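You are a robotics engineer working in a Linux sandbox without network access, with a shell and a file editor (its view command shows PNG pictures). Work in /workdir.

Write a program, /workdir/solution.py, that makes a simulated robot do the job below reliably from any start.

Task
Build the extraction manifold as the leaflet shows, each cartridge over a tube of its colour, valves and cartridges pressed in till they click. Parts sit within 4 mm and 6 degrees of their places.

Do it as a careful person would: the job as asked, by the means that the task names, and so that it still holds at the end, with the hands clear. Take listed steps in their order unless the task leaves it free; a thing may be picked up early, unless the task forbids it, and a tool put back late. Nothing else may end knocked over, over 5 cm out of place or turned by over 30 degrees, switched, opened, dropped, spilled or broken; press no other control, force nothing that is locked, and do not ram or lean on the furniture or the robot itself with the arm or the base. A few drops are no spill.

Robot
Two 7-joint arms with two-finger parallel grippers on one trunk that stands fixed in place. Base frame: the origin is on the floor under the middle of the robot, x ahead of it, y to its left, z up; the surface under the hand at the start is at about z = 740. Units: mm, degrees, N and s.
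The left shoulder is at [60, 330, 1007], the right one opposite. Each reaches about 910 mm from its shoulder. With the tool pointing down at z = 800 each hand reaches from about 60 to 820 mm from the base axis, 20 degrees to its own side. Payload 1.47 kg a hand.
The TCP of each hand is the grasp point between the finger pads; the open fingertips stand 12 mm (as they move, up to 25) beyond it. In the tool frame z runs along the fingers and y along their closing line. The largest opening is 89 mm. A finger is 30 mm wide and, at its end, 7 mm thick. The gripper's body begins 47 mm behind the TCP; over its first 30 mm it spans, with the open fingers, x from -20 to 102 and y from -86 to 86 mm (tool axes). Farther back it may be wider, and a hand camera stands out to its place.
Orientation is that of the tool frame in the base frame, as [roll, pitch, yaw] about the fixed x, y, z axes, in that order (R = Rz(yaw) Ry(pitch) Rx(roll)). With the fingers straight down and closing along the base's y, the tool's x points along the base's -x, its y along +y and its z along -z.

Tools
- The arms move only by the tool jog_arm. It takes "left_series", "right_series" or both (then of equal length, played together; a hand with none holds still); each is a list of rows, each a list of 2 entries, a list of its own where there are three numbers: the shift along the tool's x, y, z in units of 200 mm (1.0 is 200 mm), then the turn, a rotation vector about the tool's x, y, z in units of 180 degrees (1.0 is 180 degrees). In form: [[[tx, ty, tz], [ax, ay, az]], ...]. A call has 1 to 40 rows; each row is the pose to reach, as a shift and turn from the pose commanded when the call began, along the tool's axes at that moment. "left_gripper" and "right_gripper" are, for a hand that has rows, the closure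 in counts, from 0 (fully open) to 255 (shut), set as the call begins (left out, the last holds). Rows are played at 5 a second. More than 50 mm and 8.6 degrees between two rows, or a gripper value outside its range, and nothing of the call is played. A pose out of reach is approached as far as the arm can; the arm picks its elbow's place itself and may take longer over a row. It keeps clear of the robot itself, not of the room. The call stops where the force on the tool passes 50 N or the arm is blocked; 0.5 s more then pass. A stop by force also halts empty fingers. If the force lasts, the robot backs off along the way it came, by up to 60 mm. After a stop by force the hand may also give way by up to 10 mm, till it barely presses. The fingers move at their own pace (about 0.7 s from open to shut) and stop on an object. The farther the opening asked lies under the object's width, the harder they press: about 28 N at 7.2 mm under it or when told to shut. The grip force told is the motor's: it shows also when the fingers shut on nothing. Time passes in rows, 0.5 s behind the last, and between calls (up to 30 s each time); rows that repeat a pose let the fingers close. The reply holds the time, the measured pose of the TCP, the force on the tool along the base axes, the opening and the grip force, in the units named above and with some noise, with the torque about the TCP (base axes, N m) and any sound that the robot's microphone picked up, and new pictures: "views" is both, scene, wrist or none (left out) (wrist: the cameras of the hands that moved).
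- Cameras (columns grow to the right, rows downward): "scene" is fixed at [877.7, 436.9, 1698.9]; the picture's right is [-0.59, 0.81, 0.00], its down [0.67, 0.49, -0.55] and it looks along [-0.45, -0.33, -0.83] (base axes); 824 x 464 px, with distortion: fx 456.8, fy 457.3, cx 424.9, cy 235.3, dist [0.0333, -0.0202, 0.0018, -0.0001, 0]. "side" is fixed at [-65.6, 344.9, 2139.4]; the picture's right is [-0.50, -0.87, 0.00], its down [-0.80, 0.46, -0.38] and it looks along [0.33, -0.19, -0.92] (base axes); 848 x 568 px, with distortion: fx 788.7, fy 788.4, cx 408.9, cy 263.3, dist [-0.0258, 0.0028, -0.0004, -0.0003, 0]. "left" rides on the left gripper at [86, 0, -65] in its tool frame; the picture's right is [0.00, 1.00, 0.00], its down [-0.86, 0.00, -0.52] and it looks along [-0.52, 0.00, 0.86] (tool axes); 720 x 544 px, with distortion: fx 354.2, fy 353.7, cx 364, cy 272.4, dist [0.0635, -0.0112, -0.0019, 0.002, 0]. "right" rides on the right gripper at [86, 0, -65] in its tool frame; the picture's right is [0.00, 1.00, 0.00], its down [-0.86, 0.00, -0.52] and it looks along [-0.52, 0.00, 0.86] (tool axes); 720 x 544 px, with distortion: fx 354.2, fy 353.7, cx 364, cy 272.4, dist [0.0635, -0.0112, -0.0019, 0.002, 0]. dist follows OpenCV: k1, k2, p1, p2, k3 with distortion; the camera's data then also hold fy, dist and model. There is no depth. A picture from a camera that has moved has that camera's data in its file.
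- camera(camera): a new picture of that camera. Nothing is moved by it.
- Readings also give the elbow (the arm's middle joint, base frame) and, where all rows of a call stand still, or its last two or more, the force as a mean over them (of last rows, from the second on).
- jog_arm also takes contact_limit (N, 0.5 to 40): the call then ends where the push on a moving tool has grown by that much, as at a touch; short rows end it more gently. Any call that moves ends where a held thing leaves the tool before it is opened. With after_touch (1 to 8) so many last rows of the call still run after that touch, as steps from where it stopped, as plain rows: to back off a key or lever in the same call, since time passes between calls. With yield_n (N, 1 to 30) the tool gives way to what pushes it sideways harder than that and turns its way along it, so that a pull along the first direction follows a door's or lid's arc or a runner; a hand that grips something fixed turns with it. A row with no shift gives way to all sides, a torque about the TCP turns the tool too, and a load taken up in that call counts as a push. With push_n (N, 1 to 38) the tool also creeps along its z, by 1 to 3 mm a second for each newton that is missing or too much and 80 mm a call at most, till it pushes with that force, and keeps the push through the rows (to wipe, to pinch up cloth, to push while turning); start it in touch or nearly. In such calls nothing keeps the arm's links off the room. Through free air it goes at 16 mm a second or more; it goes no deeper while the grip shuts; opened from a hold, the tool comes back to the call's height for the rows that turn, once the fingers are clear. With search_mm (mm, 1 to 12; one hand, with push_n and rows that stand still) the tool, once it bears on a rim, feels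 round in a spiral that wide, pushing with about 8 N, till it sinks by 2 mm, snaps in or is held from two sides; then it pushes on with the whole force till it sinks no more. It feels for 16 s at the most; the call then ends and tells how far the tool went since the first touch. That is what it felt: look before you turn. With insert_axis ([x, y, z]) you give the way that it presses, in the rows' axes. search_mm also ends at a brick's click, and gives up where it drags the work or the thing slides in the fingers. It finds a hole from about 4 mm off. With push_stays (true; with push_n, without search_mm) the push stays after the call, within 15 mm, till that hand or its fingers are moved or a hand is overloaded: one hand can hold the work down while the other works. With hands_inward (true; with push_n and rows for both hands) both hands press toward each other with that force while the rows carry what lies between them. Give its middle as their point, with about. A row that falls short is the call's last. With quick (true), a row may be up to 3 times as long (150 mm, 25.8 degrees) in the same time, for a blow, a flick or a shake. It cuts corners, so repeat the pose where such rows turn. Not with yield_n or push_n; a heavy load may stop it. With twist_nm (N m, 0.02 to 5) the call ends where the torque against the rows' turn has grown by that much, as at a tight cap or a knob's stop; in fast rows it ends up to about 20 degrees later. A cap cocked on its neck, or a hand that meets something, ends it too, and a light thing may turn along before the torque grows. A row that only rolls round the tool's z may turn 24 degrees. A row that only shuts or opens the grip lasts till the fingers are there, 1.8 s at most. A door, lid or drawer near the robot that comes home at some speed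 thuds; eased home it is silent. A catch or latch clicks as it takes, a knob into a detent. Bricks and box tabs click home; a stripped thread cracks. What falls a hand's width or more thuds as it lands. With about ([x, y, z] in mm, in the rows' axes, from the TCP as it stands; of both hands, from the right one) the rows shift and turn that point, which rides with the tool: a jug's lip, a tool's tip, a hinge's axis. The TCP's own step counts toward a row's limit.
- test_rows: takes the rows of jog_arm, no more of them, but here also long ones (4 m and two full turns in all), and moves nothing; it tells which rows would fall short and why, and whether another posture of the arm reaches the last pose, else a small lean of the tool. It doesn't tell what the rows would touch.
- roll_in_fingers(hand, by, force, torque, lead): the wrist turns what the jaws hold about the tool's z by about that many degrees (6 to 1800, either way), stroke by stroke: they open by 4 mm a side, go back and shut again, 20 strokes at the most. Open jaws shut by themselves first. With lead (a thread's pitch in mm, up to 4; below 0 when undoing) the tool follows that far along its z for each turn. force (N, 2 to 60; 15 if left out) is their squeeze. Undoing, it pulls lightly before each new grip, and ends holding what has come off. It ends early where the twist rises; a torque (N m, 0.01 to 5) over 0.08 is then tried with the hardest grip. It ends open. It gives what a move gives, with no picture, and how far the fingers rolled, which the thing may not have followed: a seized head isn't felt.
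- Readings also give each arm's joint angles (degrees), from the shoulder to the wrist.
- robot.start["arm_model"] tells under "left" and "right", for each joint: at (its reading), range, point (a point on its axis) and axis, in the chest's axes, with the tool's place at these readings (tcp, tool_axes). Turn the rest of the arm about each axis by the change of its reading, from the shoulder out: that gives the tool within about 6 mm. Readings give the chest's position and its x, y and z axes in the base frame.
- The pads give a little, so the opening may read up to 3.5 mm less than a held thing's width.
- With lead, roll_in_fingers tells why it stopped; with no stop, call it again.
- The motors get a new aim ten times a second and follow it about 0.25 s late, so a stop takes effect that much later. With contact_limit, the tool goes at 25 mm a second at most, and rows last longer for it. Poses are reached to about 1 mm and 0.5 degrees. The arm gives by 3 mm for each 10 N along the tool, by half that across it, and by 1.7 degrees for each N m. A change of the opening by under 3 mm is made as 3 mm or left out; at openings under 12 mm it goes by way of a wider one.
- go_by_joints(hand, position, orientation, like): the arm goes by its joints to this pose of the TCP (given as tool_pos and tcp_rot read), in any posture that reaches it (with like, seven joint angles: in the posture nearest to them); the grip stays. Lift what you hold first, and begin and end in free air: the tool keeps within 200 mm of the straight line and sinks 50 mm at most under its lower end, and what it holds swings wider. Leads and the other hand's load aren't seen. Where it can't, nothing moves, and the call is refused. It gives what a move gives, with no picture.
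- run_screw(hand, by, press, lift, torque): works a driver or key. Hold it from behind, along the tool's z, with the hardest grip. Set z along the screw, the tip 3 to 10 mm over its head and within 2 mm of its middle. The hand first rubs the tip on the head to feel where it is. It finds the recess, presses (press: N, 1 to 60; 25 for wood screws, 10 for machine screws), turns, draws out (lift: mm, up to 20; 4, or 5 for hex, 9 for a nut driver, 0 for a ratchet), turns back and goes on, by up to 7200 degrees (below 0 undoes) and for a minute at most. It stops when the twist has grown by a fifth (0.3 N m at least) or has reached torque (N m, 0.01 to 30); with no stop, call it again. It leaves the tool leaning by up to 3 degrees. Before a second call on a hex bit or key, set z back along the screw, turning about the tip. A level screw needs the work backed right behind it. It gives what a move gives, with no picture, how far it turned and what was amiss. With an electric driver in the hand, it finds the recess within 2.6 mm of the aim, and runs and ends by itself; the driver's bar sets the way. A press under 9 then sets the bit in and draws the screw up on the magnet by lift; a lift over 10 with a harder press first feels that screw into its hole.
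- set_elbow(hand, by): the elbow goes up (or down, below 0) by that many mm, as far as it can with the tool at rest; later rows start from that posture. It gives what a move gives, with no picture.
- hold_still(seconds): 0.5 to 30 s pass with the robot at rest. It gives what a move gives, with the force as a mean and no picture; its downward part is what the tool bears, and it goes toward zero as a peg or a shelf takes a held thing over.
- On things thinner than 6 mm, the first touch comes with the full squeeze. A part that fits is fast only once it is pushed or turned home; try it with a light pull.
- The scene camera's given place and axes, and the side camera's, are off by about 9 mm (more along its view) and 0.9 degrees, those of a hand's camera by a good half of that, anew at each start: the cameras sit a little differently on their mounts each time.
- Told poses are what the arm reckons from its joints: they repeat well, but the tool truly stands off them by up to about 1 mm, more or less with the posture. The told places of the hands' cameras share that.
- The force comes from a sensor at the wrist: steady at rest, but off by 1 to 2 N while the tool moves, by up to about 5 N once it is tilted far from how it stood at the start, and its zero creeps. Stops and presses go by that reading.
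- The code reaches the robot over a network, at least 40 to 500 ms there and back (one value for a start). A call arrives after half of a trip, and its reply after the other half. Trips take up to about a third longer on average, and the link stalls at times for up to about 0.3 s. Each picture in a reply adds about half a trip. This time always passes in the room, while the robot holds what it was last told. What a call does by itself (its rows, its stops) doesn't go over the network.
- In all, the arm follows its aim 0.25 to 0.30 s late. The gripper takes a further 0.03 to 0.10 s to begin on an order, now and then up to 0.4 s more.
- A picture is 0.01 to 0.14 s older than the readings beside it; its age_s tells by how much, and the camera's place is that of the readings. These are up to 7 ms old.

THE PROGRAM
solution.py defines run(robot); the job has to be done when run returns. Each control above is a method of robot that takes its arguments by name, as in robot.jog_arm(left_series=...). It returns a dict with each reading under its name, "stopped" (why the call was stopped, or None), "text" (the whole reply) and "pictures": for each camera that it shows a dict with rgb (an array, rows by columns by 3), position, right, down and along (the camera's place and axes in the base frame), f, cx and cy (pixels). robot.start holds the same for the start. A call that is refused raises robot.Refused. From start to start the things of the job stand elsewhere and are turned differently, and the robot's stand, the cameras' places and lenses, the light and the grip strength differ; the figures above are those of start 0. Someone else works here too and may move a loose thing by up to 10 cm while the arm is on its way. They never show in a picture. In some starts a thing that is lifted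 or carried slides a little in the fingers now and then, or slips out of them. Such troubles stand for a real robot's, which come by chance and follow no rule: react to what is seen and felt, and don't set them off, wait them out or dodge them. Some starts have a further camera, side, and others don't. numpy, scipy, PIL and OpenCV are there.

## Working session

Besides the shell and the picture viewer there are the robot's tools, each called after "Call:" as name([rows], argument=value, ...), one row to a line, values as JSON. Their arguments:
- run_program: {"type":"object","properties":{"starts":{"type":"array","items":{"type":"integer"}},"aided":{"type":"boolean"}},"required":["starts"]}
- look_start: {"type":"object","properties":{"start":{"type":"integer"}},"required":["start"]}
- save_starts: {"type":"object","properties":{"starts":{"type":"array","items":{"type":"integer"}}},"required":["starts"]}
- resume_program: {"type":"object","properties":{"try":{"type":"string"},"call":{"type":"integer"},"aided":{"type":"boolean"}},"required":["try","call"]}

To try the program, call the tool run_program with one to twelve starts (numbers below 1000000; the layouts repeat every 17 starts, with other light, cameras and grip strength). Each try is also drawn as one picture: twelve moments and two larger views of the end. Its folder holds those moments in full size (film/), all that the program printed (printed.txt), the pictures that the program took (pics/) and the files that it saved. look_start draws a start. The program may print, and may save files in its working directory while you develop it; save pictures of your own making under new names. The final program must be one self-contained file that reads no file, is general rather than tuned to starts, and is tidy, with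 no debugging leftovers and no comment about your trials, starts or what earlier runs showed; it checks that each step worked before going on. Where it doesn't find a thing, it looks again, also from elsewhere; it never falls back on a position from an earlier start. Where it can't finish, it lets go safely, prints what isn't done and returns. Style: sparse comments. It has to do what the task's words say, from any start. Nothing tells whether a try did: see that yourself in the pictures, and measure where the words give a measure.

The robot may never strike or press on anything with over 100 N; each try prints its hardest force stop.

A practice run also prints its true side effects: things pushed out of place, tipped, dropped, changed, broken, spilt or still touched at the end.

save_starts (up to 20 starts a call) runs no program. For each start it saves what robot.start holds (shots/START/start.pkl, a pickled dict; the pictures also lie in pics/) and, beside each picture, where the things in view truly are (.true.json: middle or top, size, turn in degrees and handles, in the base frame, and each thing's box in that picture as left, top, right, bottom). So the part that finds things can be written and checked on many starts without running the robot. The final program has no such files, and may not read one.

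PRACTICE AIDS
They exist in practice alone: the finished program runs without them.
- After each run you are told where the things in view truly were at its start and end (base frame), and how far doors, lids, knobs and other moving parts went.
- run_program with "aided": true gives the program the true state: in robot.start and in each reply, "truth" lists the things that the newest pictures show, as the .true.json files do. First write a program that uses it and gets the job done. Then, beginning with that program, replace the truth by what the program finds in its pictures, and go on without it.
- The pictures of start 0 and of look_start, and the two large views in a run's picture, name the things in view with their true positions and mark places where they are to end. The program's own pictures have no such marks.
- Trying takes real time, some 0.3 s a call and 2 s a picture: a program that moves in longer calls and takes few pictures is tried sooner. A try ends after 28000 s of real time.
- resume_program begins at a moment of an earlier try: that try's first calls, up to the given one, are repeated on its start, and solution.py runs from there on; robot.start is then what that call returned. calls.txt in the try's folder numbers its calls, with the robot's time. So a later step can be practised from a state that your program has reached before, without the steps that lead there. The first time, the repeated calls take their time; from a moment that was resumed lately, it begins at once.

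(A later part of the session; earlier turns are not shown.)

```bash
cd /workdir && wc -l src/*.py && cat src/g_job.py
```

```text
  147 src/a_geometry.py
  235 src/b_shapes.py
  214 src/c_vision.py
  280 src/d_search.py
  264 src/e_arm.py
  178 src/f_bench.py
  643 src/g_job.py
 1961 total
# ---------------------------------------------------------------- the job

OVERVIEW = {"left": ((300, 450, 0, 20), (300, 150, 0, 20), (600, 150, 180, 0), (600, 450, 180, 0)),
            "right": ((300, -300, 0, 20), (330, -20, 0, 20), (600, -20, 180, 0), (600, -300, 180, 0))}
OUTSKIRTS = {"left": ((750, 400, 180, 0), (600, 740, 180, 0), (300, 740, 0, 20)),
             "right": ((750, -200, 180, 0), (600, -560, 180, 0), (300, -560, 0, 20))}
# Calibration views: distance, yaw and pitch.
OVER_STAND = (240, 180, 0), (240, 90, 0), (260, 0, 40), (260, -90, 40), (240, -90, 5)
OVER_LID = *((150, yaw, LENS_TILT) for yaw in (180, 120, 60, 0, -60, -120)), (230, 180, 0), (230, 90, LENS_TILT), (230, -90, LENS_TILT)
ALL_ROUND = 0, 45, -45, 90, -90, 135, -135, 180
OFFER = Pose((0, 0, 200), frame(Y - Z, -Y - Z))


def spiral(pitch, rings):
    return np.vstack([0 * Z] + [k * pitch * spokes(6 * k, k / 2) for k in range(1, rings + 1)])


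def lean(rod):
    return np.degrees(np.arccos(min(1.0, -rod.pose.R[2, 2])))


def fault(found, rod, clicked):
    if found.support < 0.18:
        return "missing"
    if lean(found) > 3.5 and rod.shape is not TUBE:
        return "leaning"
    if found.tip[2] > rod.tip[2] + 3.5 or not clicked:
        return "not home"
    if rod.shape.tap and abs(wrap(found.pose.yaw - rod.pose.yaw)) > 3.5:
        return "turned"
    return None


def offer_axes(hand):
    return frame(hand.R[:, 0], -hand.R[:, 2])


def offer_views(hand, top):
    return [Pose(top, offer_axes(hand)) @ Pose(-55 * Z, turn(Z, roll)) for roll in (-35, 35)]


class Job:
    def __init__(self, robot):
        self.robot, self.bench = robot, Bench()
        self.left, self.right = self.arms = [Arm(robot, side, self.bench) for side in ("left", "right")]
        self.left.other, self.right.other = self.right, self.left
        self.surveys, self.faults, self.unclicked = 0, {}, set()

    # looking

    def overview(self, wide):
        shift, views = spiral(30, 1)[self.surveys % 7], []
        self.surveys += 1
        for arm in self.arms:
            arm.other.park()
            for x, y, yaw, pitch in OVERVIEW[arm.side] + wide * OUTSKIRTS[arm.side]:
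                R = downward(yaw, pitch - LENS_TILT)
                pose = Pose(shift + (x, y, 1160) - R @ LENS.p, R)
                arm.travel(arm.above(pose))
                views.append(arm.look())
            if not arm.mount.any():
                stand = find_by_dots(LOW_STAND, views[-4:])
                if stand is None:
                    raise Setback("the valve stand is not to be seen")
                close = self.circle(arm, stand, OVER_STAND)
                if not calibrate(views[-4:] + close, stand, TABLE):
                    raise Setback(f"the {arm.side} camera could not be calibrated")
                views += close
        return views

    def circle(self, arm, thing, stations):
        """Pictures of a thing's top from all round."""
        views = []
        for distance, yaw, pitch in stations:
            R = downward(arm.sign * yaw, pitch - LENS_TILT)
            pose = Pose(thing.pose(thing.shape.top * Z) - R @ LENS(distance * Z), R)
            if clearance(pose(arm.skin()), arm.obstacles(), 30).min() > 20 and arm.reaches(pose):
                arm.travel(pose)
                views.append(arm.look())
        return views

    def sight_lid(self):
        """Calibrates the left camera again, where its aim matters most."""
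        lid = self.bench.get(LID)
        views = self.circle(self.left, lid, OVER_LID)
        calibrate(views, lid, TABLE + FOOT[LID])
        self.bench.update_manifold(views)

    def survey(self, wide=False):
        """Finds all things afresh; returns the pictures."""
        bench, views = self.bench, self.overview(wide)
        high = [view for view in views if view.pose.p[2] > 1100]
        if bench.tank:
            bench.update_manifold(high)
        taken = [thing.shape.name for thing in bench.manifold()]
        standing = []
        for shape in (LOW_STAND, HIGH_STAND, HIGH_STAND, LID, RACK, TANK, LEAFLET):
            if shape.name not in taken:
                area = ((760, 200), (140, 330)) if shape is LEAFLET else ()
                others = standing + bench.manifold()
                thing = find_standing(shape, high, others, *area)
                if not thing and shape in PLATES:
                    thing = find_fallen(shape, high, others)
                elif not thing:
                    thing = next((old for old in bench.standing if old.shape is shape
                                  and all(length(old.pose.p - new.pose.p) > 50 for new in standing)), None)
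                if not thing:
                    raise Setback(f"the {shape.name} is not to be seen")
                standing.append(thing)
        bench.tank = bench.tank or standing.pop(-2)
        bench.standing, bench.front = standing, bench.front or standing[0].pose.p[0] - 40
        bench.loose = find_rods(bench.wanted(), views, bench.scene())
        return views

    def inspect(self, thing, distance=300):
        """Looks closely at a standing thing, following it if it was moved."""
        for _ in range(3):
            top = thing.pose(span(*thing.shape.half, (thing.shape.top - 1, thing.shape.top)).skin(60))
            if self.bench.update(thing, self.left.views_of(top, distance)) < 15:
                return
        raise Setback(f"the {thing} is not where it was")

    def inspect_rod(self, rod, arm):
        """Looks closely at a loose rod and around it; returns the rod as it is found now."""
        bench = self.bench
        shown = rod.points()[rod.shape.points[:, 2] < (28 if rod.upright else 99)]
        views = arm.views_of(shown, 230, 40 if rod.upright else 10, screens(bench.scene()))
        for stand in bench.standing:
            if stand.shape in (LOW_STAND, HIGH_STAND) and clearance(rod.pose.p[None], stand.boxes())[0] < 60:
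                with contextlib.suppress(Setback):
                    bench.update(stand, views)
        bench.remove(rod)
        found = bench.update_loose(views, rod.mark, 125)
        return next((new for new in found if (new.shape, new.colour) == (rod.shape, rod.colour)
                     and length(new.mark - rod.mark) < 12), None)

    def aim(self, place):
        """Looks at the manifold from over the load's place, given in the tank's frame; returns the picture."""
        arm, bench = self.left, self.bench
        for _ in range(3):
            arm.travel(arm.above(arm.carrying(bench.tank.pose @ place)))
            view = arm.look()
            if bench.update_manifold([view.without(screens([arm.held()]))]) < 10:
                return view
        raise Setback("the tank is not where it was")

    # taking and putting

    def pick(self, grasp, thing, widths):
        arm, bench = grasp.arm, self.bench
        arm.other.park()
        hover = arm.above(grasp.pose, grasp.opening)
        bench.failed.append(grasp.pose)
        arm.travel(hover)
        arm.jog(grasp.pose + min(hover.p[2] - grasp.pose.p[2], 110) * Z, width=grasp.opening, rest=2)
        boxes = bench.boxes(but=thing)
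        shifts = sorted(spiral(1.2, 2), key=lambda shift: 0.2 * length(shift) - grasp.room(boxes, shift))
        for shift in (0 * Z, *shifts[:2]):
            if (arm.descend(grasp.pose + shift, (25, 5), (0, 2.5), limit=5) or 0) < 3.5:
                break
            arm.nudge(8 * Z)
        else:
            raise Setback(f"something is in the way of the {thing}")
        if arm.reply["stopped"]:
            arm.nudge(0.8 * Z)
        arm.grip(thing, widths)
        arm.grasp = grasp
        bench.failed.pop()
        bench.remove(thing)
        if thing.shape not in PLATES and not thing.upright:
            self.draw_out(arm)
        arm.rise()

    def draw_out(self, arm):
        """Takes the load from under any overhang before it is lifted."""
        points = np.vstack([arm.pose(arm.skin()) + height * Z for height in (3, 20, 40)])
        boxes = [box for box in self.bench.boxes() if box.distance(arm.pose.p) < 150]
        shift = max(spiral(2, 5), key=lambda shift: clearance(points + shift, boxes, 2.0).min() - 0.1 * length(shift))
        if shift.any():
            arm.nudge(shift + 3 * Z, step=2)

    def lower(self, arm, place, rim):
        """Lowers the load to its place through an opening `rim` above it, trying round about where it catches."""
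        for offset in spiral(1.3, 2):
            if arm.load.shape in PLATES:
                arm.holds(measure_plate(arm.held(), arm.look(), arm.pose.R))
            legs = (rim + 19, 5), (rim + 11, 4), (rim + 3, 2), (rim - 4, 0.6), (6, 3), (-9, 1.5)
            rim = arm.descend(arm.carrying(place) + offset, *legs)
            if rim is None:
                break
            if rim < 12:
                return
            arm.nudge(18 * Z)
        raise Setback(f"the {arm.load} does not go in")

    def let_go(self, arm, spread=9):
        thing = arm.held()
        arm.open(min(arm.width + spread, 89))
        arm.rise()
        return thing

    def handy(self, place, load, yaws, strict=False):
        """The place turned by one of the yaws, so that the left hand reaches it and has room there."""
        arm, boxes = self.left, solids(self.bench.manifold())
        options = [Pose(place.p, turn(Z, yaw) @ place.R) for yaw in yaws]
        grasps = [Grasp(arm, self.bench.tank.pose @ option @ load.inverse(), 24, True) for option in options]
        costs = np.abs(yaws) if strict else [arm.awkwardness(grasp.pose) - 400 * min(grasp.room(boxes), 3) for grasp in grasps]
        for k in np.argsort(costs):
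            if arm.reaches(grasps[k].pose, grasps[k].pose + 125 * Z):
                return options[k]
        raise Setback("the tank is out of reach")

    def set_down(self, grasp):
        arm = grasp.arm
        arm.travel(arm.above(grasp.pose))
        arm.jog(grasp.pose + 30 * Z)
        arm.feel(grasp.pose - 10 * Z, step=2)
        self.let_go(arm)

    def lay_down(self, arm):
        """Sets the load down as it was taken, on a bare place where it can be taken in the right way."""
        bench, grasp, plate = self.bench, arm.grasp, arm.load.shape in PLATES
        was, taker = arm.load.at(grasp.pose @ arm.load.pose), arm if plate else self.right
        middle, boxes = was.points().mean(0) * (1, 1, 0) + TABLE * Z, bench.boxes()
        for room, reach in ((9, 660), (3, 700)):
            spots = bench.free_spots(middle, room + (106 if plate else 2.5 * room + 15))
            distances = length((spots - taker.chain.shoulder)[:, :2])
            for spot, yaw in itertools.product(spots[(distances > 300) & (distances < reach)], ALL_ROUND):
                change = Pose(spot, turn(Z, yaw)) @ Pose(-middle)
                thing, down = was.at(change @ was.pose), Grasp(arm, change @ grasp.pose, grasp.opening, False)
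                up = down if plate else handover_pinch(taker, thing, 8)
                if (clearance(thing.points(), boxes, 10).min() > room and min(down.room(boxes), up.room(boxes)) > room
                        and down.reachable() and up.reachable()):
                    self.set_down(down)
                    return thing
        bench.failed += [grasp.pose] * 2
        self.set_down(grasp)
        return was

    def tip_down(self, arm):
        """Lets go of a rod just over a bare place with the hand aslant, so that it comes to lie on its side."""
        bench, rod = self.bench, arm.load
        boxes = bench.boxes()
        for spot, yaw in itertools.product(bench.free_spots((bench.front + 150, -100, TABLE), 55), ALL_ROUND):
            yaw += heading(arm.chain.shoulder - spot)
            R = downward(yaw, -35)
            down = Grasp(arm, Pose(spot - np.r_[R[:2] @ rod.middle, (arm.skin() @ R[2]).min()], R), 40, False)
            if down.room(boxes) > 9 and down.reachable():
                self.set_down(down)
                R = lying(rod.shape, yaw + 180)
                return rod.at(Pose(spot + rod.shape.rest[0] * Z - rod.shape.length / 2 * R[:, 2], R))
        raise Setback(f"there is no room for the {rod}")

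    def stand_up(self, arm):
        """Stands a tube in the free hole that is nearest to the left arm."""
        bench = self.bench
        holes = [(hole, stand) for stand in bench.standing if stand.shape is HIGH_STAND
                 for hole in stand.places() if all(length((rod.pose.p - hole)[:2]) > 25 for rod in bench.loose)]
        for hole, stand in sorted(holes, key=lambda pair: length(pair[0] - self.left.chain.shoulder)):
            top = lowest_top(TUBE, hole)
            hand = downward(heading(arm.chain.shoulder - hole))
            place = Pose(top, frame(-Z, hand @ arm.load.pose.R[:, 0]))
            goal = arm.carrying(place)
            if arm.reaches(goal, arm.above(goal)):
                arm.travel(arm.above(goal))
                before = stand.pose
                with contextlib.suppress(Setback):
                    bench.update(stand, [arm.look()])
                self.lower(arm, stand.pose @ before.inverse() @ place, hole[2] - top[2] + TUBE.length)
                return self.let_go(arm)
        raise Setback(f"there is no free hole for the {arm.load}")

    def put_away(self, arm):
        if arm.load.shape in PLATES:
            self.bench.standing.append(self.lay_down(arm))
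        elif arm.load.pose.R[2, 2] < 0.65:
            self.bench.loose.append(self.lay_down(arm))
        else:
            self.bench.loose.append((self.stand_up if arm.load.shape is TUBE else self.tip_down)(arm))

    # rack and lid

    def put_plate(self, step):
        arm, bench, shape = self.left, self.bench, step.shape
        thing = bench.get(shape)
        self.inspect(bench.tank)
        self.inspect(thing)
        poses = [thing.pose @ Pose((0, 0, shape.top + 4 + fingertip(14)), downward(yaw)) for yaw in (90, -90)]
        grasps = [Grasp(arm, pose, 44, True) for pose in sorted(poses, key=arm.awkwardness)]
        grasp = next((grasp for grasp in grasps if grasp.reachable()), None)
        if grasp is None:
            raise Setback(f"the {thing} is out of reach")
        self.pick(grasp, thing, (9, 17))
        place = bench.tank.pose @ self.handy(step.place(), arm.load.pose, (0, 180))
        arm.travel(arm.above(arm.carrying(place)))
        self.lower(arm, place, TANK.top - FOOT[shape])
        bench.parts[step] = Thing(shape, bench.tank.pose @ step.place())
        bench.tank.shape = FILLED_TANK
        self.let_go(arm, 30)

    # rods

    def choose(self, step):
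        rods = [rod for rod in self.bench.loose if (rod.shape, rod.colour) == (step.shape, step.colour)]
        if step.shape is TUBE:
            return sorted(rods, key=lambda rod: length(rod.pose.p - self.left.chain.shoulder) - 1000 * rod.upright)
        return sorted(rods, key=lambda rod: -clearance(rod.points(), self.bench.boxes(but=rod), 60).min())
< truncated lines 317-321 >
...   if not step.shape.tap:
            return [Pose(middle)]
        # The fingers keep off the lid's knob, and the wrist off the end of its travel.
        middle -= 3 * np.sign(step.y) * (step.x == 0) * X
        grips = [Pose(middle, turn(Z, roll)) for roll in (0, 10, -10, 20, -20, 30, -30)]
        return [grip for grip in grips if all(
            self.left.reaches(hand, hand + 125 * Z) for hand in (seat @ grip @ Pose(R=turn(Z, slack)) for slack in (-6, 0, 6)))]

    def grasp_for(self, rod, arms, grips):
        return grasp_upright(rod, arms, self.bench, grips) if rod.upright else grasp_lying(rod, arms, self.bench)

    def best_grasp(self, step, grips):
        grasps = ((rod, self.grasp_for(rod, self.arms, grips)) for rod in self.choose(step))
        return next(((rod, grasp) for rod, grasp in grasps if grasp), None)

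    def retrieve(self, step, views):
        """Lays a rod that has gone astray on the bare bench."""
        bench, gaps = self.bench, (14, 9, 5)
        find = functools.partial(find_strays, step.shape, step.colour, known=bench.scene() + bench.loose)
        for stray in find(views, middle=(bench.front + 290, 100), half=(350, 820)):
            grasp = sum(length(stray.middle - tried) < 20 for tried in bench.tried) < 2 and grasp_anyhow(stray, self.arms, bench, gaps)
            if not grasp:
                continue
            bench.tried.append(stray.middle)
            close = grasp.arm.views_of(stray.points(), 230, 20, screens(bench.scene()), 3)
            for found in find(close, middle=stray.middle[:2], half=(80, 80)) if close else ():
                grasp = length(found.middle - stray.middle) < 30 and grasp_anyhow(found, self.arms, bench, gaps)
                if grasp:
                    self.pick(grasp, found, (8, 90))
                    bench.loose.append(self.tip_down(grasp.arm))
                    return

    def fetch(self, step):
        """Ends with the left hand holding the step's rod from above."""
        grips = self.grips(step)
        if not self.best_grasp(step, grips):
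            views = self.survey(wide=True)
            if not self.best_grasp(step, grips):
                self.retrieve(step, views)
        for _ in range(6):
            rod, grasp = self.best_grasp(step, grips) or (None, None)
            if rod is None:
                raise Setback(f"no {step} is to be had")
            rod = self.inspect_rod(rod, grasp.arm)
            grasp = rod and (self.grasp_for(rod, [grasp.arm], grips) or self.grasp_for(rod, self.arms, grips))
            if not grasp:
                continue
            self.pick(grasp, rod, (8, 90))
            if grasp.final:
                return self.hand_over(grips) if grasp.arm is self.right else None
            self.put_away(grasp.arm)
        raise Setback(f"no {step} could be taken")

    def offer(self):
        """The right hand's pose for the handover: over bare bench, against which the rod shows well."""
        left, right = self.arms
        top = OFFER(right.load.pose.p)
        sights = [top - eye for eye in (view(LENS.p) for view in offer_views(OFFER, top))] + [-Z]
        behind = np.array([top + sight * (z - top[2]) / sight[2] for sight in sights for z in (5, 45, 120)])
        spots = self.bench.spots()
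        spots = spots[spots[:, 0] > self.bench.front + 20]
        gaps = clearance(spots[:, None] + behind, self.bench.boxes(), 45).min(1)
        for spot in spots[np.argsort(length((spots[:, :2] - (self.bench.front + 170, -60)) * (2, 1)) - 12 * gaps)]:
            hand, views = OFFER + spot, offer_views(OFFER, top + spot)
            if (all(arm.reaches(pose) and arm.above(pose).p[2] == pose.p[2]
                    for arm, pose in ((right, hand), (left, views[0]), (left, views[1])))):
                return hand
        raise Setback("there is no room for the handover")

    def hand_over(self, grips):
        left, right = self.arms
        right.travel(self.offer())
        rod, axes, views = right.held(), offer_axes(right.pose), []
        for pose in offer_views(right.pose, rod.pose.p):
            left.travel(pose)
            views.append(left.look())
        rod = measure_offered(rod, views, right.boxes(), axes)
        if rod.support < 0.4:
            raise Setback(f"the right hand does not hold the {rod} as it should")
        right.holds(rod)
        rod = rod if rod.shape.tap else rod.at(Pose(rod.pose.p, frame(rod.pose.R[:, 2], axes[:, 0])))
        grip = next((pose for pose in (rod.pose @ grip for grip in grips) if left.reaches(pose @ Pose(-45 * Z), pose)), None)
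        if grip is None:
            raise Setback(f"the left hand cannot reach the {rod}")
        left.travel(grip @ Pose(-45 * Z))
        left.jog(grip @ Pose(-22 * Z), width=36, rest=3)
        if left.feel(grip) > 4:
            raise Setback(f"the left hand cannot get at the {rod}")
        left.grip(rod, (8, 23))
        right.open(right.width + 24)
        right.nudge(-70 * right.pose.R[:, 2])
        left.nudge(-40 * left.pose.R[:, 2])
        right.park()

    def gauge(self, place):
        """Finds how the left hand holds its rod, from a touch of its tip on the bench and a picture."""
        arm, bench = self.left, self.bench
        for spot in bench.free_spots(bench.tank.pose.p, 60):
            goal = arm.carrying(Pose(spot + arm.load.shape.length * Z, bench.tank.pose.R @ place.R))
            if clearance(goal(arm.skin()), bench.boxes(), 30).min() > 25 and arm.reaches(goal, arm.above(goal)):
                break
        else:
            raise Setback("there is no bare place on the bench")
        arm.travel(arm.above(goal))
        arm.jog(goal + 25 * Z)
        arm.feel(goal - 25 * Z, 3, step=2)
        rod = arm.held()
        arm.holds(rod.at(rod.pose + (TABLE - rod.tip[2]) * Z))
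        arm.nudge(25 * Z)
        view = arm.look()
        rod = measure_held(arm.held(), view, arm.pose.R)
        arm.holds(rod)
        if rod.support < 0.35 or (rod.shape.tap and arm.load.pose.R[0, 0] < 0.5):
            raise Setback(f"the left hand does not hold the {rod} as it should")

    def bear(self, goal, push, zero):
        """One step toward pressing down with that force, with the hand kept over its goal."""
        arm = self.left
        force = arm.force - zero
        more = np.clip(push - force[2], -18, 8)
        outward = unit((arm.pose.p - arm.chain.shoulder) * (1, 1, 0))
        aside = (goal.p - arm.pose.p + GIVE_ACROSS * force) * (1, 1, 0) - GIVE_OUTWARD * more * outward
        arm.nudge(aside - GIVE_ALONG * more * Z, 0.7 * rotvec(goal.R @ arm.pose.R.T), rest=1)
        return (arm.force - zero)[2]

    def press(self, goal, entering=False):
        """Presses down until it clicks or nothing gives. A tip that is to enter a hole has to give early; tells whether it did."""
        arm = self.left
        arm.jog(goal + 12 * Z, rest=1)
        zero, arm.clicked = arm.force, False
        arm.feel(goal, 3, step=1)
        touch = arm.pose.p[2]
        for _ in range(14):
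            push = self.bear(goal, 46, zero)
            missed = entering and push > 11 and arm.pose.p[2] > touch - 0.6
            if arm.clicked or missed or push > 43 or arm.pose.p[2] < goal.p[2] - 5:
                break
        for _ in range(4):
            if self.bear(goal, 1, zero) < 6:
                break
        return arm.clicked or not missed

    def press_top(self, top):
        """Presses a rod home with the ends of the shut fingers; tells whether it clicked."""
        arm = self.left
        goal = self.over(top) + fingertip(0) * Z
        arm.travel(arm.above(goal, 0))
        arm.nudge(width=0, rest=4)
        self.press(goal)
        arm.rise()
        return arm.clicked

    def over(self, top):
        """The left hand's pose at the top of a rod on the lid, with the closing line along the lid."""
        place = self.handy(Pose(self.bench.tank.pose.local(top), downward(90)), Pose(), (0, 180))
        return self.bench.tank.pose @ place

    def put_tube(self, step):
        arm, bench = self.left, self.bench
        place = self.handy(step.place(), arm.load.pose, range(0, 360, 30))
        view, rack = self.aim(place), bench.get(RACK)
        rack.pose = fit_standing(rack, [view], bench.tank.boxes()[:4] + arm.held().boxes(), reaches=(4, 3, 2, 1.5, 1)).pose
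        seat = rack.pose @ (place - FOOT[RACK] * Z)
        self.lower(arm, seat, RACK.top - 4)
        bench.parts[step] = Thing(TUBE, seat, step.colour)
        self.let_go(arm, 7)

    def port(self, step):
        """A valve whose place is beyond the wrist's travel goes in turned, and is set right later."""
        yaws = range(-20, 21, 4) if step.shape.tap else (0, 180)
        return self.handy(step.place(), self.left.load.pose, yaws, strict=bool(step.shape.tap))

    def line_up(self, step):
        """Brings the gauged rod over its seat, and gauges it again if it has slid on the way."""
        arm = self.left
        for _ in range(6):
            place = self.port(step)
            view = self.aim(place)
            if measure_slide(arm.held(), view, arm.pose.R) < 1.2:
                return self.bench.tank.pose @ place
            self.gauge(place)
        raise Setback(f"the {step} keeps sliding in the fingers")

    def plug_in(self, step):
        arm, bench = self.left, self.bench
        self.gauge(self.port(step))
        for offset in spiral(2.2, 2):
            seat = self.line_up(step)
            if self.press(arm.carrying(seat) + offset, entering=True):
                break
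            arm.nudge(10 * Z)
        else:
            raise Setback(f"the {step} does not go in")
        bench.parts[step] = Thing(step.shape, bench.tank.pose @ step.place(), step.colour)
        if not arm.clicked:
            self.unclicked.add(step)
        self.let_go(arm, 7)

    # checking

    def check(self, steps):
        """Looks at the rods of these steps and notes their faults; returns them as they are found."""
        bench, found = self.bench, {}
        marks = np.array([bench.parts[step].mark for step in steps])
        if steps[0].shape.tap:
            views = self.left.views_of(marks, 170, 30, count=4, facing=bench.tank.pose.R[:, 1])
        else:
            views = self.left.views_of(marks, 210, 40, count=3)
        bench.update_manifold(views)
        for step in steps:
            rod = bench.parts[step]
            others = [other for other in bench.parts.values() if other is not rod and other.shape is not RACK]
            found[step] = measure_seated(rod, views, screens(others))
            self.faults[step] = fault(found[step], rod, step not in self.unclicked)
        return found

    def audit(self, steps):
        """Mends what is amiss with the rods of these steps, or takes a step back if its rod lies elsewhere."""
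        bench, found = self.bench, self.check(steps)
        for _ in range(3):
            flawed = [step for step in steps if self.faults[step] not in (None, "missing") and step.shape is not TUBE]
            if not flawed:
                break
            for step in flawed:
                rod = bench.parts[step]
                if self.faults[step] != "not home":
                    self.straighten(step, found[step])
                elif self.press_top(np.r_[found[step].pose.p[:2], rod.pose.p[2]]):
                    self.unclicked.discard(step)
            found = self.check(steps)
        missing = [step for step in steps if self.faults[step] == "missing"]
        if missing:
            self.survey()
        for step in filter(self.choose, missing):
            del bench.parts[step]

    def straighten(self, step, found):
        arm, seat = self.left, self.bench.parts[step].pose
        if not step.shape.tap:
            seat = self.over(seat.p)
            found = found.at(Pose(found.pose.p, frame(found.pose.R[:, 2], seat.R[:, 0])))
        grip = next((found.pose @ grip for grip in self.grips(step) if arm.reaches(seat @ grip, found.pose @ grip)), None)
        if grip is None:
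            return
        arm.travel(arm.above(grip, 30))
        arm.jog(grip @ Pose(-20 * Z), width=30, rest=4)
        if arm.feel(grip) < 4:
            arm.grip(found, (8, 23))
            goal = arm.carrying(seat + (found.pose.p[2] - seat.p[2]) * Z)
            for _ in range(2):
                arm.jog(goal, step=2)
        arm.open(30)
        arm.rise()

    # the whole

    def recover(self):
        """Draws the hands back and sets down what they hold."""
        left, right = self.arms
        for arm in self.arms:
            if not arm.load:
                arm.open(min(max(arm.width, 24) + 6, 89))
        if left.load and right.load:
            right.open(right.width + 24)
        if length(left.pose.p - right.pose.p) < 130:
            for arm in self.arms[::1 if right.load else -1]:
                arm.nudge(-60 * arm.pose.R[:, 2])
        for arm in self.arms:
            arm.rise()
        for arm in self.arms:
            if arm.load:
                arm.other.park()
                self.put_away(arm)

    def persist(self, action, *arguments):
        """Carries an action out, looking at everything afresh after each setback."""
        for tries in range(6):
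            try:
                if tries:
                    self.recover()
                if tries or not self.bench.tank:
                    self.survey()
                action(*arguments)
                return True
            except (Setback, self.robot.Refused) as setback:
                print("Setback:", setback)
        return False

    def put(self, step):
        if step in self.bench.parts:
            return
        if step.shape in PLATES:
            self.put_plate(step)
            return
        self.fetch(step)
        held = self.left.load.pose
        if not step.shape.tap:
            held.R = frame(held.R[:, 2], X)
        (self.put_tube if step.shape is TUBE else self.plug_in)(step)

    def build(self):
        for stage in STAGES:
            for _ in range(3):
                if not all(self.persist(self.put, step) for step in stage):
                    return
                if stage[0].shape is LID:
                    self.persist(self.sight_lid)
                elif len(stage) > 1:
                    self.persist(self.audit, stage)
                if all(step in self.bench.parts for step in stage):
                    break
            else:
                return

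    def clear(self):
        for arm in self.arms:
            if arm.load:
                self.put_away(arm)
            arm.park()

    def report(self):
        for step in itertools.chain(*STAGES):
            flaw = self.faults.get(step) if step in self.bench.parts else "not put in"
            if flaw:
                print(f"Not done: the {step} is {flaw}")


def run(robot):
    job = Job(robot)
    job.build()
    job.persist(job.clear)
    job.report()
```

```bash
cd /workdir && cat src/f_bench.py
```

```text
# ---------------------------------------------------------------- the bench and the grasps

FOOT = {RACK: 11.0, LID: 88.0}
TOP = {TUBE: 100.0, VALVE: 152.5, CARTRIDGE: 218.5}


class Step(collections.namedtuple("Step", "shape colour x y")):
    def __str__(self):
        return str(Thing(self.shape, None, self.colour))

    def place(self):
        """Where the part belongs, in the tank's frame."""
        if self.shape in PLATES:
            return Pose(FOOT[self.shape] * Z)
        return Pose((self.x, self.y, TOP[self.shape]), downward(90))


PORTS = [(colour, x, y) for y in (24.0, -24.0) for colour, x in COLUMNS.items()]
STAGES = [[Step(RACK, GREY, 0, 0)], [Step(TUBE, *port) for port in PORTS], [Step(LID, GREY, 0, 0)],
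          [Step(VALVE, GREEN, x, y) for _, x, y in PORTS], [Step(CARTRIDGE, *port) for port in PORTS]]


class Bench:
    """What is known of the things. `parts` holds what has been added to the tank, by step."""

    def __init__(self):
        self.standing, self.loose, self.parts = [], [], {}
        self.tank = self.front = None
        self.failed, self.tried = [], []

    def manifold(self):
        return [self.tank, *self.parts.values()] if self.tank else []

    def scene(self):
        return self.standing + self.manifold()

    def boxes(self, but=None):
        return solids(thing for thing in self.scene() + self.loose if thing is not but)

    def get(self, shape):
        return next((thing for thing in self.scene() if thing.shape is shape), None)

    def has(self, shape):
        return any(step.shape is shape for step in self.parts)

    def remove(self, thing):
        for group in (self.standing, self.loose):
            group[:] = [other for other in group if other is not thing]

    def update(self, thing, views, least=0.0):
        """Corrects the place of a standing thing, or by it that of the manifold; returns how far it has moved."""
        whole = thing in self.manifold()
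        others = [other for other in self.scene()
                  if other is not thing and not (whole and other.shape in (*TANKS, RACK, TUBE))]
        found = find_again(thing, views, others)
        if found is None:
            raise Setback(f"the {thing} is not to be seen")
        change = found.pose @ thing.pose.inverse()
        moved = length(change(thing.points()) - thing.points()).max()
        if moved > least:
            for part in self.manifold() if whole else [thing]:
                part.pose = change @ part.pose
        return moved

    def update_manifold(self, views):
        """The lid can be measured well from any view; the clear tank only from several."""
        if self.has(LID):
            return self.update(self.get(LID), views)
        return self.update(self.tank, views, 5.0 * (len(views) < 2))

    def wanted(self):
        return (VALVE, CARTRIDGE) if self.has(LID) else (VALVE, CARTRIDGE, TUBE)

    def update_loose(self, views, near, radius):
        found = find_rods(self.wanted(), views, self.scene(), near, radius)
        self.loose = [old for old in self.loose if not any(overlap(old, new) for new in found)] + found
        return found

    def spots(self):
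        return plan((self.front + 190, 110), (190, 480), 20, TABLE).reshape(-1, 3)

    def free_spots(self, near, room):
        """Bare places on the bench, first those that are near and not at its front."""
        spots = self.spots()
        gaps = np.minimum(*(clearance(spots + height * Z, self.boxes()) for height in (5, 100)))
        spots, gaps = spots[gaps > room], gaps[gaps > room]
        brink = np.maximum(self.front + 120 - spots[:, 0], 0)
        return spots[np.argsort(length(spots - near) + 2 * brink - 4 * np.minimum(gaps, room + 30))]

    def failures(self, pose):
        """How often a grasp like this one has failed."""
        return sum(alike(pose, other, 4) for other in self.failed)


class Grasp:
    def __init__(self, arm, pose, opening, final):
        self.arm, self.pose, self.opening, self.final = arm, pose, round(opening), final

    def room(self, boxes, shift=0 * Z):
        return clearance(self.pose(gripper_skin(self.opening)) + shift, boxes, 10).min()

    def reachable(self):
        return self.arm.reaches(self.pose, self.pose + 146 * Z, self.arm.above(self.pose, self.opening))


def pinch(arm, rod, yaw, lean, aside, gap, final=False):
    """A grasp of a lying rod; `yaw` counts from its axis and `aside` from its middle."""
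    yaw += heading(rod.pose.R[:, 2])
    R, ahead = downward(yaw, lean), turn(Z, yaw)[:, 0]
    middle = rod.middle + aside * ahead
    offsets = rod.points() - middle
    extent = offsets[np.abs(offsets @ ahead) < 20] @ R[:, 1]
    tip = middle + R[:, 1] * (extent.max() + extent.min()) / 2 + ahead * np.clip(0.6 * lean, -12, 12)
    tip[2] = rod.floor + 1.2 + 15 * abs(R[2, 0])
    shut = min(np.ptp(extent), rod.shape.length)
    return Grasp(arm, Pose(tip - fingertip(shut) * R[:, 2], R), np.ptp(extent) + 2 * gap, final)


def handover_pinch(arm, rod, gap):
    return pinch(arm, rod, 180, 0, rod.shape.length / 2 - rod.shape.across, gap, final=True)


def pinches(arm, rod, gaps):
    """All sorts of grasps of a lying rod, each with its cost."""
    for quarter, skew, lean, aside, gap in itertools.product(
            range(4), range(-40, 41, 8), (0, -15, 15, -30, 30), (0, -5, 5, -10, 10), gaps):
        lengthwise = quarter % 2
        sway = rod.shape.length / 2 * abs(np.sin(np.radians(skew)))
        if not lengthwise or (abs(skew) < 30 and sway + abs(aside) < 13):
            cost = (0.15 * abs(skew)) ** 2 + 0.3 * abs(lean) + (0.4 + 0.3 * lengthwise) * abs(aside) + 3 * lengthwise + gaps[0] - gap
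            yield cost, (arm, rod, 90 * quarter + skew, lean, aside, gap)


def grasp_lying(rod, arms, bench):
    """The grasp for the handover if there is room for it, else the best grasp to fetch the rod out."""
    boxes = bench.boxes(but=rod)
    for arm, (gap, room) in itertools.product(arms, ((8, 5), (5, 2))):
        grasp = handover_pinch(arm, rod, gap)
        if arm.side == "right" and grasp.room(boxes) > room and bench.failures(grasp.pose) < 2 and grasp.reachable():
            return grasp
    return grasp_anyhow(rod, arms, bench, (5, 2.5))


def grasp_anyhow(rod, arms, bench, gaps):
    boxes = [box for box in bench.boxes(but=rod) if box.distance(rod.pose.p) < 330]
    best, least, beyond = None, np.inf, set()
    options = [(cost + 12 * (arm.side == "left"), terms) for arm in arms for cost, terms in pinches(arm, rod, gaps)]
    for cost, terms in sorted(options, key=lambda option: option[0]):
        if cost > least:
            break
        grasp = pinch(*terms)
        if grasp.opening > 88 or terms[:4] in beyond:
            continue
        room = grasp.room(boxes)
        cost += 8 * max(0.0, 3 - room) + 15 * bench.failures(grasp.pose)
        if room > -1 and cost < least:
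            if grasp.reachable():
                best, least = grasp, cost
            else:
                beyond.add(terms[:4])
    return best


def top_grasps(arm, rod, grips):
    """Grasps of an upright rod, the least leaning first. Only a tube can be put in by a hand that leans."""
    left, half, opening = arm.side == "left", rod.shape.depth / 2, 2 * rod.shape.radius + 14
    if left and rod.shape is VALVE:
        yield from (Grasp(arm, rod.pose @ grip, opening, True) for grip in grips)
    for slant, yaw in itertools.product((0, 15, 28, 40), (0, 20, -20, 45, -45, 90, -90)):
        R = downward(heading(arm.chain.shoulder - rod.pose.p) + yaw, -slant)
        final = left and (rod.shape is TUBE or (rod.shape is CARTRIDGE and not slant))
        yield Grasp(arm, Pose(rod.pose(half * Z) + (half - fingertip(16)) * R[:, 2], R), opening, final)


def grasp_upright(rod, arms, bench, grips):
    boxes = bench.boxes(but=rod)
    return next((grasp for arm in arms for grasp in top_grasps(arm, rod, grips)
                 if grasp.room(boxes) > 2 and bench.failures(grasp.pose) < 2 and grasp.reachable()), None)
```

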